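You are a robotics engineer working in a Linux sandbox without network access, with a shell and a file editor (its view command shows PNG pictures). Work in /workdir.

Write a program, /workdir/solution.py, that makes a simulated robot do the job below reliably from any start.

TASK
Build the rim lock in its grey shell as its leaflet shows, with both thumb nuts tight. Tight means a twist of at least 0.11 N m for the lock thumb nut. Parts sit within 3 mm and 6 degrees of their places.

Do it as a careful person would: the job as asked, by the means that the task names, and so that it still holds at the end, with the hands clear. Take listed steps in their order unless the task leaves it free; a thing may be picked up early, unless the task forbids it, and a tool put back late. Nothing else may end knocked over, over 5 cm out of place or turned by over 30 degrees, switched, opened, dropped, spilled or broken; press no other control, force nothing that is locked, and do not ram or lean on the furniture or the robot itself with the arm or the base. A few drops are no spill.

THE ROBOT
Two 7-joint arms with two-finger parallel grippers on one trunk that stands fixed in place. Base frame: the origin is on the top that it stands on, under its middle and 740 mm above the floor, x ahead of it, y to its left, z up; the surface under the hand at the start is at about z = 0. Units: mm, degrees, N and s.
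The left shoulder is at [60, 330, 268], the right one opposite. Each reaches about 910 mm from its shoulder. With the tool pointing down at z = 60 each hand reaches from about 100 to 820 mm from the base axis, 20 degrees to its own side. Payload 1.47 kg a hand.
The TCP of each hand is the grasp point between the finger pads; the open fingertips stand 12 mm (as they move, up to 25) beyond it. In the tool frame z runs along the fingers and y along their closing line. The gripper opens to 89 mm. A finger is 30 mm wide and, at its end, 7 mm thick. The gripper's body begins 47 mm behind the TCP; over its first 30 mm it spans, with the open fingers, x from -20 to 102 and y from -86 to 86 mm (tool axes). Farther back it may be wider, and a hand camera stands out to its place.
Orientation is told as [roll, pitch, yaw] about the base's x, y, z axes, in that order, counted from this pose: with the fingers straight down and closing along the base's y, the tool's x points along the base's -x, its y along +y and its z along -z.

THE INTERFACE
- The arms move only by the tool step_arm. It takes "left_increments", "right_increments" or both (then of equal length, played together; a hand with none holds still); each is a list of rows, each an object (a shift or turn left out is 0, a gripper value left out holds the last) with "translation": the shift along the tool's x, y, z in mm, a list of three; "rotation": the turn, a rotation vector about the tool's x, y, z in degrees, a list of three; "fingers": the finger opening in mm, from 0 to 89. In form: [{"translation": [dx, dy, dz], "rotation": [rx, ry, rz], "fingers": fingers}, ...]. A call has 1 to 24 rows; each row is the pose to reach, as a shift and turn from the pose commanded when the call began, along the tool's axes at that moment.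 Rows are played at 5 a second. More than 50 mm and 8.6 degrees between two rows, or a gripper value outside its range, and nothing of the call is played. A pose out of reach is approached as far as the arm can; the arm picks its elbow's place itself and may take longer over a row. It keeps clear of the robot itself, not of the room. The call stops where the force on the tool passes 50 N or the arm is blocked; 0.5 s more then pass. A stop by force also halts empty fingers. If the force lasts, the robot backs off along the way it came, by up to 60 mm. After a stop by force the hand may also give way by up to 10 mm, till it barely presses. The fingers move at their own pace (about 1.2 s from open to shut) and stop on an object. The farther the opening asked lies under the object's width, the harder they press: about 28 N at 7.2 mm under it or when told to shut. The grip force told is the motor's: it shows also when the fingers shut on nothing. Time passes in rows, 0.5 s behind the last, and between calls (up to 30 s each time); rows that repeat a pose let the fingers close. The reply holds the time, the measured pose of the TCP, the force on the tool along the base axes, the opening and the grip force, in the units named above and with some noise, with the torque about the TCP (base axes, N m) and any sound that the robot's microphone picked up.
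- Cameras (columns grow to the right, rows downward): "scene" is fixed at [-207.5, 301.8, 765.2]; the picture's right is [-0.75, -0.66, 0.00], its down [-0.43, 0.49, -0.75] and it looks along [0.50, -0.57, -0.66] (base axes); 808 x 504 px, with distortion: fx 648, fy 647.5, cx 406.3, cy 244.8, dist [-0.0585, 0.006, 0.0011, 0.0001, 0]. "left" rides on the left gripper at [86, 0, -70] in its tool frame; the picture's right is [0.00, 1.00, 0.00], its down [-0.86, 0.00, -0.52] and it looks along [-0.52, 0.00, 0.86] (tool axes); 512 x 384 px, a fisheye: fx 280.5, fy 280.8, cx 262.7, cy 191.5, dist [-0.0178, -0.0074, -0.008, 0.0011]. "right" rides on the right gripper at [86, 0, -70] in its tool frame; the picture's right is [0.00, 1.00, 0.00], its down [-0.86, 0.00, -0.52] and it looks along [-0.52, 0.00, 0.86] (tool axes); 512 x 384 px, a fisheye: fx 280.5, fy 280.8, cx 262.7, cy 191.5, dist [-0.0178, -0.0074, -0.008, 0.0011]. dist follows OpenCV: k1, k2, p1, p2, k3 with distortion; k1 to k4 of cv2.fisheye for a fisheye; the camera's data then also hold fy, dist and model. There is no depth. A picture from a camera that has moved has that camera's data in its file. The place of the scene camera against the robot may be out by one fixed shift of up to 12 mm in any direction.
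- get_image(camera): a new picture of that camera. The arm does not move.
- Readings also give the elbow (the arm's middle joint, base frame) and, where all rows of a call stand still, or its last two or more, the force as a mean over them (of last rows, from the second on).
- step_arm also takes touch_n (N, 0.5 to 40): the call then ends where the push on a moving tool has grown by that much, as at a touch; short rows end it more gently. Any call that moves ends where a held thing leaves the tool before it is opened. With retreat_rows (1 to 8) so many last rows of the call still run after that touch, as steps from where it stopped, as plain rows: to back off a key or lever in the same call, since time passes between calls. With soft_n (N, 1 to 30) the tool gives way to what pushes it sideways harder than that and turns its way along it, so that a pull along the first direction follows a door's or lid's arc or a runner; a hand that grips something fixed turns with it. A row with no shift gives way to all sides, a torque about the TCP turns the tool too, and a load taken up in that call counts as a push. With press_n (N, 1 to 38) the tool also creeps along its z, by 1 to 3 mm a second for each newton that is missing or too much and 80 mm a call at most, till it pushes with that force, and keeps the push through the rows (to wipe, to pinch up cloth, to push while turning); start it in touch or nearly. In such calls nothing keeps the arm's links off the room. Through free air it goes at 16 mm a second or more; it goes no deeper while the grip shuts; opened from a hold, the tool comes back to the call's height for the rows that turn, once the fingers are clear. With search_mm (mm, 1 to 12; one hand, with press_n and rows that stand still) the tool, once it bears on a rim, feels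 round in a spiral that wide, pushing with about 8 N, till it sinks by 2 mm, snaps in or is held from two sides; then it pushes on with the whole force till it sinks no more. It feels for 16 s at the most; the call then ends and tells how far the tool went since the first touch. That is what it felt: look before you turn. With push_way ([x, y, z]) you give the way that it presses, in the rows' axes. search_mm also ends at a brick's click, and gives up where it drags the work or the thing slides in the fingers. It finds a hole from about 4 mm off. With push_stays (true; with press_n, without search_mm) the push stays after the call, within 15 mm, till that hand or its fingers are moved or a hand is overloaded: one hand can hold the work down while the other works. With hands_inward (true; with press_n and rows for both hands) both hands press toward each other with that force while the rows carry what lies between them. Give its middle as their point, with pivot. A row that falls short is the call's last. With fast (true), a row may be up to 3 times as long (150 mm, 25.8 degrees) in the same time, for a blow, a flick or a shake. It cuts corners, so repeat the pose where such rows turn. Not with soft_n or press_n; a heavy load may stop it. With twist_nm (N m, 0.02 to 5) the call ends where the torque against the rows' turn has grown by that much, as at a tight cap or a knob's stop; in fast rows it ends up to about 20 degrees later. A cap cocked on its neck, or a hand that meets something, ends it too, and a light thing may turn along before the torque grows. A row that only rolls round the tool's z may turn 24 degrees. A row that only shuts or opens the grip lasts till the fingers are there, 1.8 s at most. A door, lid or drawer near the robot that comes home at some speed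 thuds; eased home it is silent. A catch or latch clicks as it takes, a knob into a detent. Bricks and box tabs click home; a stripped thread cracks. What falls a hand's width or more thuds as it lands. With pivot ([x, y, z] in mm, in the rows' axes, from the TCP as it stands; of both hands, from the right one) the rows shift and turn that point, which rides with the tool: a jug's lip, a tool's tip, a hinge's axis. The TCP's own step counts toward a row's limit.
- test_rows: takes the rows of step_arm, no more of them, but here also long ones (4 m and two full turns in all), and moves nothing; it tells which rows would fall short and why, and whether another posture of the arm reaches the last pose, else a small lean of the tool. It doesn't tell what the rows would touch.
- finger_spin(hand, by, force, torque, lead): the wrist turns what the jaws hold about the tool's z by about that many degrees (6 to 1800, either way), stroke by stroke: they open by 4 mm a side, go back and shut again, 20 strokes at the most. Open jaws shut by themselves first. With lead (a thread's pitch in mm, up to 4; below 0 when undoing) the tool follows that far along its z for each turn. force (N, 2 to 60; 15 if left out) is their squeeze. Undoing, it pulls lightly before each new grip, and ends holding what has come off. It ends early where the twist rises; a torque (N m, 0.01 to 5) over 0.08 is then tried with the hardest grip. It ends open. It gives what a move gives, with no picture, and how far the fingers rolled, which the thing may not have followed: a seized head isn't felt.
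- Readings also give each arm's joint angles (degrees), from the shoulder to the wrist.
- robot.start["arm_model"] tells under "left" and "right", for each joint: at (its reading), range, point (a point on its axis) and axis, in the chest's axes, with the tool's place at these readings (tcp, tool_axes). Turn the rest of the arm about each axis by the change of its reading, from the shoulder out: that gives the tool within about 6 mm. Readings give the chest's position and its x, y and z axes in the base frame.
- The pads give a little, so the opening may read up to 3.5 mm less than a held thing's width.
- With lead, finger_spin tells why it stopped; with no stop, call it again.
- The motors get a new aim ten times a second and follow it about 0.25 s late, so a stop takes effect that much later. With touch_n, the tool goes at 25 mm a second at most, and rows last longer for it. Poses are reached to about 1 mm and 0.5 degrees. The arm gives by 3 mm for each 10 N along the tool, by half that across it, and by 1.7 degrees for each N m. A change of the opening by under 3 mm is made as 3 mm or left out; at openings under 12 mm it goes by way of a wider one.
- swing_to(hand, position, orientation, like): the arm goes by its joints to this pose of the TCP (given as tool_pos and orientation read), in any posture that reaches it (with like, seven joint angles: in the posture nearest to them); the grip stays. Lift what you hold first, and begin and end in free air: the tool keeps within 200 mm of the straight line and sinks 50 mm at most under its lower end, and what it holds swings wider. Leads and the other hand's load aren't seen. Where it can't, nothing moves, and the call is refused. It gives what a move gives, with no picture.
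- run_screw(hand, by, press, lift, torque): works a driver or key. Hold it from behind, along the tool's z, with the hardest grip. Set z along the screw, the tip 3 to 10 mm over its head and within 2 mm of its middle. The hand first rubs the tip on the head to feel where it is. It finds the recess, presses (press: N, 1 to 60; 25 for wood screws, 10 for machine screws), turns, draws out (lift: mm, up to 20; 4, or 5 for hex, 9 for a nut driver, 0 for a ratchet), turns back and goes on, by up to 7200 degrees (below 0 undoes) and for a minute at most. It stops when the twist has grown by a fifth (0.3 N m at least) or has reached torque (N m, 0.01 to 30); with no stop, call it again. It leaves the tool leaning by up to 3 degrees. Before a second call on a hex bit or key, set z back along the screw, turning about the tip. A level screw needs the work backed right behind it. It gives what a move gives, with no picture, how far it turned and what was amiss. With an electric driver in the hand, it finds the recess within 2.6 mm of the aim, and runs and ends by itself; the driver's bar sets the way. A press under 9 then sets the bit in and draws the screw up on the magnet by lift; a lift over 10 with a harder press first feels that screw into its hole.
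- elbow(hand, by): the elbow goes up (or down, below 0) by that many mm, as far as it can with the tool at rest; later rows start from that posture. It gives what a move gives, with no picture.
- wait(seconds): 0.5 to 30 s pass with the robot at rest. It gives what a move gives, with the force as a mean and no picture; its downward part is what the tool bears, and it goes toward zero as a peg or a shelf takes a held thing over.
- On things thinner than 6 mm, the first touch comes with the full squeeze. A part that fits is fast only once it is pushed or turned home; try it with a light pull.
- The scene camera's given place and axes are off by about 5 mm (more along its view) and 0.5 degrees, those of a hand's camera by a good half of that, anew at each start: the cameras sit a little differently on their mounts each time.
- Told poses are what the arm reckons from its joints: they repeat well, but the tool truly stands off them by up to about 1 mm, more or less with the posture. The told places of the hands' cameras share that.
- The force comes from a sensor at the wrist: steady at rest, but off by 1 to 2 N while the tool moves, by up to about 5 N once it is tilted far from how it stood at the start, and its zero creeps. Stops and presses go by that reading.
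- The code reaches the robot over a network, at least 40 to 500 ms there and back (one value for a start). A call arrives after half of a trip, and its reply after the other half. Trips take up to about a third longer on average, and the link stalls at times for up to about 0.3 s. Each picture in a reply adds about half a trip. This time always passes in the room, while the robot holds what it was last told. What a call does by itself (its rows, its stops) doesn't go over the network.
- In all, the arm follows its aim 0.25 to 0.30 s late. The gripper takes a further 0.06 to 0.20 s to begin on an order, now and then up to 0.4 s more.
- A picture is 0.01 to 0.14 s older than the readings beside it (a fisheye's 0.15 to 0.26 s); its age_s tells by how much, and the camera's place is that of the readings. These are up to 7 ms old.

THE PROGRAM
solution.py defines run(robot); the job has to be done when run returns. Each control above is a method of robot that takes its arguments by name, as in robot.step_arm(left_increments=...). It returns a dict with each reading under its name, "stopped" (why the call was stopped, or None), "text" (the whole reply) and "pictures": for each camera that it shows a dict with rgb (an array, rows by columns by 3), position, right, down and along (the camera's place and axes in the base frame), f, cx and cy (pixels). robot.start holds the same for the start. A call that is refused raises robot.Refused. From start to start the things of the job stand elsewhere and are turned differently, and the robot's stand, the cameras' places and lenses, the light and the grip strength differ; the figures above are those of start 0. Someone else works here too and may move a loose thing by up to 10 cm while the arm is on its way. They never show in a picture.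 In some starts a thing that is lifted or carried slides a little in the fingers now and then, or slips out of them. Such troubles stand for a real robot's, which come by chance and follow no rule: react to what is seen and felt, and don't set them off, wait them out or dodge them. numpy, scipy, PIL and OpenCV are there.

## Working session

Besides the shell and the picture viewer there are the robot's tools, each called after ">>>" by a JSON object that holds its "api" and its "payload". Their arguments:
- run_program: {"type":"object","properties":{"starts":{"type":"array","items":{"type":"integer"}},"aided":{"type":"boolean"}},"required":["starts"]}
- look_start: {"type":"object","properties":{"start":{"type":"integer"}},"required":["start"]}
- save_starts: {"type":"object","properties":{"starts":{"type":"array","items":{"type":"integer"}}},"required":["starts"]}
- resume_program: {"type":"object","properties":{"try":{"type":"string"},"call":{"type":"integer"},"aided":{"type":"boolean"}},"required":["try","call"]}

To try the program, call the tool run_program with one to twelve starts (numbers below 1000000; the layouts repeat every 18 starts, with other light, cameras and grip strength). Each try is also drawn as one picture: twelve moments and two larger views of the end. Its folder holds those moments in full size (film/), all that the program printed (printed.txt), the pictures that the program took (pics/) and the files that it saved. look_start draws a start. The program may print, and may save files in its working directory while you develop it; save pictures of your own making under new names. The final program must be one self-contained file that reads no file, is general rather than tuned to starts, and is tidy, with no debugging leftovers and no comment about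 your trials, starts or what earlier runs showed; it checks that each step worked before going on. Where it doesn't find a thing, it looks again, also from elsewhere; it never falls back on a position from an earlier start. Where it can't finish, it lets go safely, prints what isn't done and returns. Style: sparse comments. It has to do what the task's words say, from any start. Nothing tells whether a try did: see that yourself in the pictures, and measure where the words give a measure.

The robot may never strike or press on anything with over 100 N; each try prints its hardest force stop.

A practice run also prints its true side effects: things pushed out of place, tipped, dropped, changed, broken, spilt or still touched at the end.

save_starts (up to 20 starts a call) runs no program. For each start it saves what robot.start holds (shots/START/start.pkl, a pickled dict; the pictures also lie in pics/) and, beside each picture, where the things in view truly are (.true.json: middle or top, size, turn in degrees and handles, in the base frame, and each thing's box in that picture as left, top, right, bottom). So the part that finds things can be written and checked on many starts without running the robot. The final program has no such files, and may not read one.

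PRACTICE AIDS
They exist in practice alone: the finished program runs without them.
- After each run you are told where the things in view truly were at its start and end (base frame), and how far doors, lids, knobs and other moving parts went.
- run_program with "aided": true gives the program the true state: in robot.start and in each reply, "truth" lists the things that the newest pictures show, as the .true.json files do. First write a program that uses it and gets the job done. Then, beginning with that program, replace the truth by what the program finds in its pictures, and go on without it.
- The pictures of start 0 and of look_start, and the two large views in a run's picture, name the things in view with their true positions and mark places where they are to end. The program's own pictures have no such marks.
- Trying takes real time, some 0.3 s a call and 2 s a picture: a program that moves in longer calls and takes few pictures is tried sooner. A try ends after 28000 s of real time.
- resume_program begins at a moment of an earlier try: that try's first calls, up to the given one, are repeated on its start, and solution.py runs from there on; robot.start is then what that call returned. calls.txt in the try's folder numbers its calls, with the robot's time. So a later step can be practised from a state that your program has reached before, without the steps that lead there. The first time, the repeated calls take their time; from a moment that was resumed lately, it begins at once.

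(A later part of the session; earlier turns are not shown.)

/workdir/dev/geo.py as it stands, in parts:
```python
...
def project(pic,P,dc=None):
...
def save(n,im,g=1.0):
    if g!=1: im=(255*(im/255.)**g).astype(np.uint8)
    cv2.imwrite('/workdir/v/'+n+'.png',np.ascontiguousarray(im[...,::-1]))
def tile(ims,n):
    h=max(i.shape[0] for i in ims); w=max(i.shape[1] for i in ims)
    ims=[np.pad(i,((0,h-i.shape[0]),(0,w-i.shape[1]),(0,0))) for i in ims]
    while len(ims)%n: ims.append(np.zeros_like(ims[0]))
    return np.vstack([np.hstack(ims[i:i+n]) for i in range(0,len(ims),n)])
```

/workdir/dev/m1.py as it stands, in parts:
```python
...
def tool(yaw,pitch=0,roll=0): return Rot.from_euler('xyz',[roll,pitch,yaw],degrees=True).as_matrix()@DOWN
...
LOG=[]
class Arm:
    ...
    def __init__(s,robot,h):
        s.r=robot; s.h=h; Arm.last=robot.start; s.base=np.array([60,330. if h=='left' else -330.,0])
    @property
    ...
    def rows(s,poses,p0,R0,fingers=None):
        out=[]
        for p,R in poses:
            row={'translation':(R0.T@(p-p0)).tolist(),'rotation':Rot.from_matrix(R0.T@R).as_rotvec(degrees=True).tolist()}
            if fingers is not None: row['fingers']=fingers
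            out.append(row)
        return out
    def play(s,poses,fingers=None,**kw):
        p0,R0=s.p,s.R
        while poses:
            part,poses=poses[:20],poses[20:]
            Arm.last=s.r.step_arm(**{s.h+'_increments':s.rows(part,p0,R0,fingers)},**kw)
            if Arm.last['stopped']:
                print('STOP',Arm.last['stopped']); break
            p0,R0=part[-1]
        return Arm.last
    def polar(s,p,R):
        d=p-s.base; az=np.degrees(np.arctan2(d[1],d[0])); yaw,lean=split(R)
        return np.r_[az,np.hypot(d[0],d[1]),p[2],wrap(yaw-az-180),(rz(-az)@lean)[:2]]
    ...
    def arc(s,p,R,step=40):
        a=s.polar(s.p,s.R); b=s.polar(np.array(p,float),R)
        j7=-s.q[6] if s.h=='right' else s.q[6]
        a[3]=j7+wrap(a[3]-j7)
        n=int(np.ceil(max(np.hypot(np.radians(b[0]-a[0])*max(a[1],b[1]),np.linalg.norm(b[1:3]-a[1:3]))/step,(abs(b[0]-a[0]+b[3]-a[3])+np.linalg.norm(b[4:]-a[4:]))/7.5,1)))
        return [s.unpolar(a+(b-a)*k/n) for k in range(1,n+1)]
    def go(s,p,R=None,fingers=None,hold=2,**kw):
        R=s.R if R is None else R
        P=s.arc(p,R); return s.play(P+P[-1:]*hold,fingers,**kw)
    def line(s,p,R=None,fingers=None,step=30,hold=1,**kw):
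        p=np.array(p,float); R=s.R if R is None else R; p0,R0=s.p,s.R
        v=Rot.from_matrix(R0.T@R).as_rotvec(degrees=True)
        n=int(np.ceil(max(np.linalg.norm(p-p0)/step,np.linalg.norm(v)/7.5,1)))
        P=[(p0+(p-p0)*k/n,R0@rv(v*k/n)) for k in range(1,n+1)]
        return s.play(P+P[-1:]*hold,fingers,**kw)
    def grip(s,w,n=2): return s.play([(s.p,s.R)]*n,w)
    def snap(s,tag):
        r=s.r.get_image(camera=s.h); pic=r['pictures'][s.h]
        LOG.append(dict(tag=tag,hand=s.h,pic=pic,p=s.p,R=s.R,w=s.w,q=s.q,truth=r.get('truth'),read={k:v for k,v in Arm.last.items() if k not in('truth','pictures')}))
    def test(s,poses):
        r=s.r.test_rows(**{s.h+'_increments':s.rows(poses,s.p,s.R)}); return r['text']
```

```bash
cd /workdir
python3 -c "
import json,pickle
for i in (0,18,36,1,19,8,26,5,23,900005):
    t=json.load(open(f'shots/{i}/pics/000_scene.true.json'))['things']
    s=pickle.load(open(f'shots/{i}/start.pkl','rb'))
    print(i,s['left_tool_pos'],s['right_tool_pos'],s['pictures']['scene']['position'],s['pictures']['right']['f'],s['pictures']['right']['dist'])
    print('   ','; '.join(f\"{x['name'].replace('lock ','')} {[int(c) for c in x['centre'][:2]]} {int(x['yaw'])}\" for x in t[:11]))
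"
python3 - <<'EOF'
s=open('/workdir/dev/m1.py').read()
s=s.replace("s.base=np.array([60,330. if h=='left' else -330.,0])","s.base=np.array([60,330. if h=='left' else -330.,0]); s.cp,s.cR=s.p,s.R")
s=s.replace("        p0,R0=s.p,s.R\n        while","        while").replace("s.rows(part,p0,R0,fingers)","s.rows(part,s.cp,s.cR,fingers)")
s=s.replace("print('STOP',Arm.last['stopped']); break\n            p0,R0=part[-1]","print('STOP',Arm.last['stopped']); s.cp,s.cR=s.p,s.R; break\n            s.cp,s.cR=part[-1]")
s=s.replace("a=s.polar(s.p,s.R)","a=s.polar(s.cp,s.cR)").replace("R=s.R if R is None else R; p0,R0=s.p,s.R","R=s.cR if R is None else R; p0,R0=s.cp,s.cR").replace("R=s.R if R is None else R\n","R=s.cR if R is None else R\n").replace("[(s.p,s.R)]*n","[(s.cp,s.cR)]*n").replace("s.rows(poses,s.p,s.R)","s.rows(poses,s.cp,s.cR)")
s+='''
    def err(s): return (s.p-s.cp).round(2), Rot.from_matrix(s.R@s.cR.T).as_rotvec(degrees=True).round(2)
    def look(s,c,yaw,pitch,d,tag,down=0):
        R=tool(yaw,pitch); a=np.radians(31.1-down)
        cam=np.array(c,float)-R@np.array([-np.sin(a),0,np.cos(a)])*d
        p=cam-R@np.array([86,0,-70.])
        s.go(p,R); print(tag,p.round(),*s.err(),s.q); s.snap(tag)
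'''
open('/workdir/dev/m1.py','w').write(s)
EOF
cat dev/m1.py > solution.py; cat >> solution.py <<'EOF'
def run(robot):
    A=Arm(robot,'right'); L=Arm(robot,'left')
    T={t['name']:t for t in robot.start['truth']}
    L.go([380,330,330],tool(120))
    A.go([380,-400,330],tool(120))
    A.go([380,-330,200],tool(180))
    for yaw in (60,120,180,240,300):
        A.look([350,-250,30],yaw,12,190,'shell',0)
    A.go([300,-400,250],tool(180))
    for yaw,pitch in ((300,0),(240,0),(180,0),(120,0),(60,0),(60,-25),(120,-25),(240,-25)):
        A.look([460,-396,35],yaw,pitch,190 if pitch==0 else 200,'knob',20 if pitch==0 else 12)
    A.go([330,-520,220],tool(180))
    for yaw in (240,180,120,60,0):
        A.look([397,-615,7],yaw,0,140,'nut',10)
    A.go([330,-520,220],tool(120))
    for yaw in (0,60,120,180,240):
        A.look([260,-556,15],yaw,10,180,'cover',5)
    A.go([330,-400,220],tool(180))
    for yaw in (60,120,180,240,300):
        A.look([252,-354,10],yaw,0,135,'foll',15)
    A.go([330,-400,220],tool(180))
    A.go([330,-750,120],tool(150))
    for w in (89,70,55,47,40,34,28,24,19,14,10,6,0):
        A.grip(w,4); print(w,A.w); A.snap('mask')
    A.go([330,-400,220],tool(180),89)
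    A.go([300,-100,150],tool(180))
    L.go([300,60,200],tool(200))
    for w in (89,24):
        A.grip(w,5)
        for ya in (180,270):
            A.go([300,-100,150],tool(ya))
            L.look([300,-100,150],270,-50,200,'grip',10); LOG[-1]['other']=(A.p,A.R,A.w)
    pickle.dump(LOG,open('log.pkl','wb'))
EOF
```

```text
0 [503.9, -6.4, 278.8] [428.4, -402.3, 333.4] [-207.5  301.8  765.2] 280.5 [-0.0178 -0.0074 -0.008   0.0011]
    dead bolt [433, -25] 108; brass lever [311, -31] -94; black lever [267, -28] -93; copper lever [215, -30] -90; latch bolt [383, 102] -177; follower [146, -34] 1; latch spring [240, -199] -176; cover [264, -562] 2; door knob [178, -286] -8; thumb nut [235, -358] -152; thumb nut [242, -303] -34
18 [388.2, -50.0, 277.7] [430.5, -407.9, 280.0] [-179.3  175.4  882.5] 280.5 [-0.0178 -0.0074 -0.008   0.0011]
    dead bolt [433, -25] 108; brass lever [311, -31] -94; black lever [267, -28] -93; copper lever [215, -30] -90; latch bolt [383, 102] -177; follower [146, -34] 1; latch spring [240, -199] -176; cover [264, -562] 2; door knob [178, -286] -8; thumb nut [235, -358] -152; thumb nut [242, -303] -34
36 [463.0, 13.7, 293.7] [418.3, -442.1, 307.2] [-142.3  228.3  867.9] 280.5 [-0.0178 -0.0074 -0.008   0.0011]
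    dead bolt [433, -25] 108; brass lever [311, -31] -94; black lever [267, -28] -93; copper lever [215, -30] -90; latch bolt [383, 102] -177; follower [146, -34] 1; latch spring [240, -199] -176; cover [264, -562] 2; door knob [178, -286] -8; thumb nut [235, -358] -152; thumb nut [242, -303] -34
1 [461.9, 30.6, 342.0] [345.0, -308.5, 349.2] [ 129.7 -984.6  623.2] 280.5 [-0.0178 -0.0074 -0.008   0.0011]
    dead bolt [376, 106] 60; brass lever [325, -30] -90; black lever [269, -21] -92; copper lever [214, -24] -81; latch bolt [417, -108] -167; follower [149, -65] 146; latch spring [216, -216] -97; cover [377, -500] -79; door knob [197, -139] -85; thumb nut [119, -217] -146; thumb nut [458, -293] -113
19 [462.9, 1.0, 364.4] [393.0, -469.8, 352.2] [-176.   131.4  902.7] 280.5 [-0.0178 -0.0074 -0.008   0.0011]
    dead bolt [376, 106] 60; brass lever [325, -30] -90; black lever [269, -20] -92; copper lever [214, -24] -81; latch bolt [417, -108] -167; follower [149, -65] 146; latch spring [216, -216] -97; cover [377, -500] -79; door knob [197, -139] -85; thumb nut [119, -217] -146; thumb nut [458, -293] -113
8 [389.6, -42.1, 311.7] [379.2, -428.3, 310.5] [   17.7 -1050.    668.9] 280.5 [-0.0178 -0.0074 -0.008   0.0011]
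    dead bolt [268, 77] 158; brass lever [318, -30] -85; black lever [272, -37] -88; copper lever [222, -37] -75; latch bolt [509, 117] 5; follower [105, -408] -179; latch spring [137, -244] -172; cover [429, -541] -3; door knob [250, -383] 104; thumb nut [467, -185] 57; thumb nut [317, -437] 84
26 [318.2, -31.0, 372.3] [68.0, -730.4, 375.6] [  34.8 -434.1 1181.8] 280.5 [-0.0178 -0.0074 -0.008   0.0011]
    dead bolt [268, 77] 158; brass lever [318, -30] -85; black lever [272, -37] -88; copper lever [222, -37] -75; latch bolt [509, 117] 5; follower [105, -408] -179; latch spring [137, -244] -172; cover [429, -541] -3; door knob [250, -383] 104; thumb nut [467, -185] 57; thumb nut [317, -437] 84
5 [431.3, 167.8, 282.7] [433.8, -330.1, 282.4] [ 936.3 -384.7  896. ] 280.5 [-0.0178 -0.0074 -0.008   0.0011]
    dead bolt [371, 168] 15; brass lever [120, 31] 2; black lever [132, -37] 10; copper lever [130, -85] 0; latch bolt [66, 132] -30; follower [187, 165] 61; latch spring [577, -140] -166; cover [670, 76] 56; door knob [355, -182] 29; thumb nut [509, 42] -141; thumb nut [459, -65] 122
23 [365.4, 141.6, 375.8] [664.8, -329.9, 215.4] [1459.  -361.7  850.4] 280.5 [-0.0178 -0.0074 -0.008   0.0011]
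    dead bolt [371, 168] 15; brass lever [120, 31] 2; black lever [132, -37] 10; copper lever [130, -85] 0; latch bolt [66, 132] -30; follower [187, 165] 61; latch spring [577, -140] -166; cover [670, 76] 56; door knob [355, -182] 29; thumb nut [509, 42] -141; thumb nut [459, -65] 122
900005 [363.6, 143.5, 376.4] [665.4, -330.0, 216.6] [1273.  -481.8 1043. ] 280.5 [-0.0178 -0.0074 -0.008   0.0011]
    dead bolt [371, 168] 15; brass lever [120, 31] 2; black lever [132, -37] 10; copper lever [130, -85] 0; latch bolt [66, 132] -30; follower [187, 165] 61; latch spring [577, -140] -166; cover [670, 76] 56; door knob [355, -182] 29; thumb nut [509, 42] -141; thumb nut [459, -65] 122
```

>>> {"api": "run_program", "payload": {"starts": [2], "aided": true}}

```text
start 2: the program ran to its end; ended at 196 s after 109 calls; force stops 0; side effects: none; picture: runs/007_start2/film.png
truly, at the start (base frame, mm): dead bolt middle [463.0, -216.0, 9.0], turned 107.0 degrees; brass lock lever middle [322.0, -33.0, 18.0], turned -88.0 degrees; black lock lever middle [266.0, -28.0, 18.0], turned -90.0 degrees; copper lock lever middle [215.0, -30.0, 18.0], turned -90.0 degrees; latch bolt middle [211.0, 122.0, 9.0], turned 147.0 degrees; lock follower middle [252.0, -354.0, 10.0], turned -141.0 degrees; latch spring middle [218.0, -297.0, 5.0], turned 170.0 degrees; lock cover middle [247.0, -556.0, 16.0], turned -5.0 degrees; door knob middle [460.0, -396.0, 38.0], turned 126.0 degrees; lock thumb nut middle [397.0, -615.0, 7.0], turned -155.0 degrees; lock thumb nut middle [138.0, -232.0, 7.0], turned 47.0 degrees; rim lock leaflet middle [626.0, -241.0, 133.0], turned -90.0 degrees
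truly, at the end (base frame, mm): dead bolt middle [463.0, -216.0, 9.0], turned 107.0 degrees; brass lock lever middle [322.0, -33.0, 18.0], turned -88.0 degrees; black lock lever middle [266.0, -28.0, 18.0], turned -90.0 degrees; copper lock lever middle [215.0, -30.0, 18.0], turned -90.0 degrees; latch bolt middle [211.0, 122.0, 9.0], turned 147.0 degrees; lock follower middle [252.0, -354.0, 10.0], turned -141.0 degrees; latch spring middle [218.0, -297.0, 5.0], turned 170.0 degrees; lock cover middle [247.0, -556.0, 16.0], turned -5.0 degrees; door knob middle [460.0, -396.0, 38.0], turned 126.0 degrees; lock thumb nut middle [397.0, -615.0, 7.0], turned -155.0 degrees; lock thumb nut middle [138.0, -232.0, 7.0], turned 47.0 degrees; rim lock leaflet middle [626.0, -241.0, 133.0], turned -90.0 degrees; brass cover plate middle [390.0, 315.0, 20.0], turned -90.0 degrees
 152.] [-0.47 -0.08 -0.23] [ 0.05  0.08 -0.16] [-9.0, -9.2, -15.6, 142.8, 30.9, 47.9, 74.4]
knob [ 476. -423.  152.] [-0.03 -0.08 -0.13] [ 0.31 -0.13  0.07] [-8.2, 12.0, -13.5, 114.8, 18.8, 74.7, 29.6]
knob [ 476. -369.  152.] [-0.33 -0.32 -0.63] [ 0.04 -0.13 -0.16] [4.1, 6.2, 0.8, 122.9, -22.0, 67.4, -43.4]
nut [ 379. -646.   68.] [-0.2  -0.27 -0.51] [0.05 0.09 0.  ] [-11.6, 13.6, -33.0, 132.3, 12.3, 36.9, -113.7]
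nut [ 361. -615.   68.] [ 0.    0.4  -0.31] [-0.1 -0.   0.1] [-1.5, 7.9, -41.3, 139.9, 9.1, 34.4, -50.2]
nut [ 379. -584.   68.] [-0.2   0.17 -0.81] [-0.19  0.12  0.2 ] [7.6, 7.0, -45.4, 141.3, 8.5, 34.1, 15.1]
nut [ 415. -584.   68.] [-0.    0.17  0.09] [-0.09  0.05  0.2 ] [18.5, 15.9, -53.6, 134.6, 20.9, 37.7, 69.0]
nut [ 433. -615.   68.] [ 0.1   0.4  -0.41] [-0.   0.1  0.1] [20.5, 27.8, -59.3, 126.2, 34.9, 44.4, 117.6]
cover [ 283. -556.  104.] [-0.12 -0.2  -0.87] [ 0.  0. -0.] [3.4, -16.5, -45.5, 150.2, -23.2, 51.8, 156.0]
cover [ 271. -536.  104.] [ 0.19 -0.19 -0.57] [ 0.09 -0.05 -0.1 ] [6.7, -32.5, -48.1, 160.2, -44.8, 51.4, 114.8]
cover [ 249. -536.  104.] [ 0.31 -0.49 -0.57] [-0.  0.  0.] [2.6, -53.5, -57.6, 167.9, -60.6, 54.6, 55.9]
cover [ 237. -556.  104.] [ 0.32 -0.2  -0.37] [ 0.   0.1 -0.1] [6.1, -67.0, -70.6, 162.6, -62.7, 64.0, -11.7]
cover [ 249. -576.  104.] [ 0.21 -0.11 -0.37] [-0.05 -0.09 -0.02] [21.9, -72.8, -76.9, 149.7, -60.7, 77.9, -69.5]
foll [ 276. -312.   70.] [-0.28  0.34 -0.71] [-0.17  0.1   0.1 ] [11.0, -37.3, -9.0, 178.0, -8.9, 39.3, 130.7]
foll [ 228. -312.   70.] [ 0.08  0.04 -0.81] [0.17 0.1  0.1 ] [48.7, -93.2, -68.8, 180.9, -68.6, 92.8, 109.4]
foll [ 203. -354.   70.] [15.76 19.4   0.79] [  0.06   0.61 -30.1 ] [46.1, -115.9, -75.9, 180.8, -75.0, 115.9, 77.3]
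foll [ 228. -396.   70.] [-9.12 13.16  0.39] [ -0.29   0.29 -29.8 ] [27.1, -99.0, -70.7, 180.5, -70.7, 99.3, -2.6]
foll [ 276. -396.   70.] [-15.38 -11.84   0.39] [-1.00e-02  4.20e-01 -2.98e+01] [41.0, -96.3, -75.6, 170.5, -76.5, 98.9, -58.5]
89 88.8
70 69.9
55 54.9
47 46.8
40 39.9
34 33.9
28 27.9
24 24.0
19 18.9
14 14.1
10 9.9
6 6.3
0 0.0
grip [300. -20. 236.] [-0.1  -0.31 -0.27] [-0.1   0.13 -0.05] [7.0, -31.2, 33.0, 152.7, 83.2, 51.5, 74.5]
grip [300. -20. 236.] [-0.1  -0.31 -0.27] [-0.1   0.06 -0.08] [7.0, -31.2, 33.0, 152.7, 83.1, 51.5, 74.5]
grip [300. -20. 236.] [-0.2  -0.31 -0.27] [-0.1   0.06 -0.08] [7.0, -31.2, 33.0, 152.7, 83.1, 51.5, 74.5]
grip [300. -20. 236.] [-0.2  -0.31 -0.27] [-0.1   0.06 -0.08] [7.0, -31.2, 33.0, 152.7, 83.1, 51.5, 74.5]
```

```bash
cd /workdir/dev; cat > o4.py <<'EOF'
from geo import *
L=pickle.load(open('/workdir/runs/007_start2/log.pkl','rb'))
def crop(s,c,h=70,z=3):
    u,v=project(s['pic'],np.array(c,float)).astype(int)
    im=np.pad(s['pic']['rgb'],((200,200),(200,200),(0,0)))[v+200-h:v+200+h,u+200-h:u+200+h]
    return cv2.resize(im,None,fx=z,fy=z,interpolation=cv2.INTER_CUBIC)
out=[crop(s,[460,-396,38],80,2.4) for s in L if s['tag']=='knob'][3:]
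out+=[crop(s,[397,-615,7],32,6) for s in L if s['tag']=='nut']
a=tile(out,5)
b=tile([cv2.resize(s['pic']['rgb'][60:330,130:400],None,fx=1.77,fy=1.77,interpolation=cv2.INTER_CUBIC)[::-1,::-1] for s in L if s['tag']=='grip'],4)
c=tile([cv2.resize(s['pic']['rgb'],(480,360)) for s in L if s['tag']=='mask' and round(s['w']) in (47,24,10,0)],4)
w=max(i.shape[1] for i in (a,b,c))
save('a',np.vstack([np.pad(i,((0,0),(0,w-i.shape[1]),(0,0))) for i in (a,b,c)]),0.7)
print(L[-8]['read']['text'])
EOF
python3 o4.py | tail -12; grep -n "short\|STOP" ../runs/007_start2/printed.txt ../runs/007_start2/calls.txt
```

```text
right_tool_pos: [130.7, -741.0, 120.6]
right_orientation: [0.4, 0.0, 120.2]
right_ft_force: [-0.1, 0.0, 0.6]
right_mean force: [-0.16, 0.03, 0.49]
right_ft_torque: [0.0, 0.0, 0.0]
right_gripper_width: 14.1
right_gripper_force: 0.0
right_joint angles: [17.6, -75.3, -79.0, 130.7, -72.1, 88.7, 29.4]
right_elbow: [-191.9, -464.2, 352.1]
right joints allow a turn about the tool's z of: [240.0, -200.0]
chest position: [0.0, 0.0, 268.0]
chest axes: [[1.0, 0.0, 0.0], [0.0, 1.0, 0.0], [0.0, 0.0, 1.0]]
```

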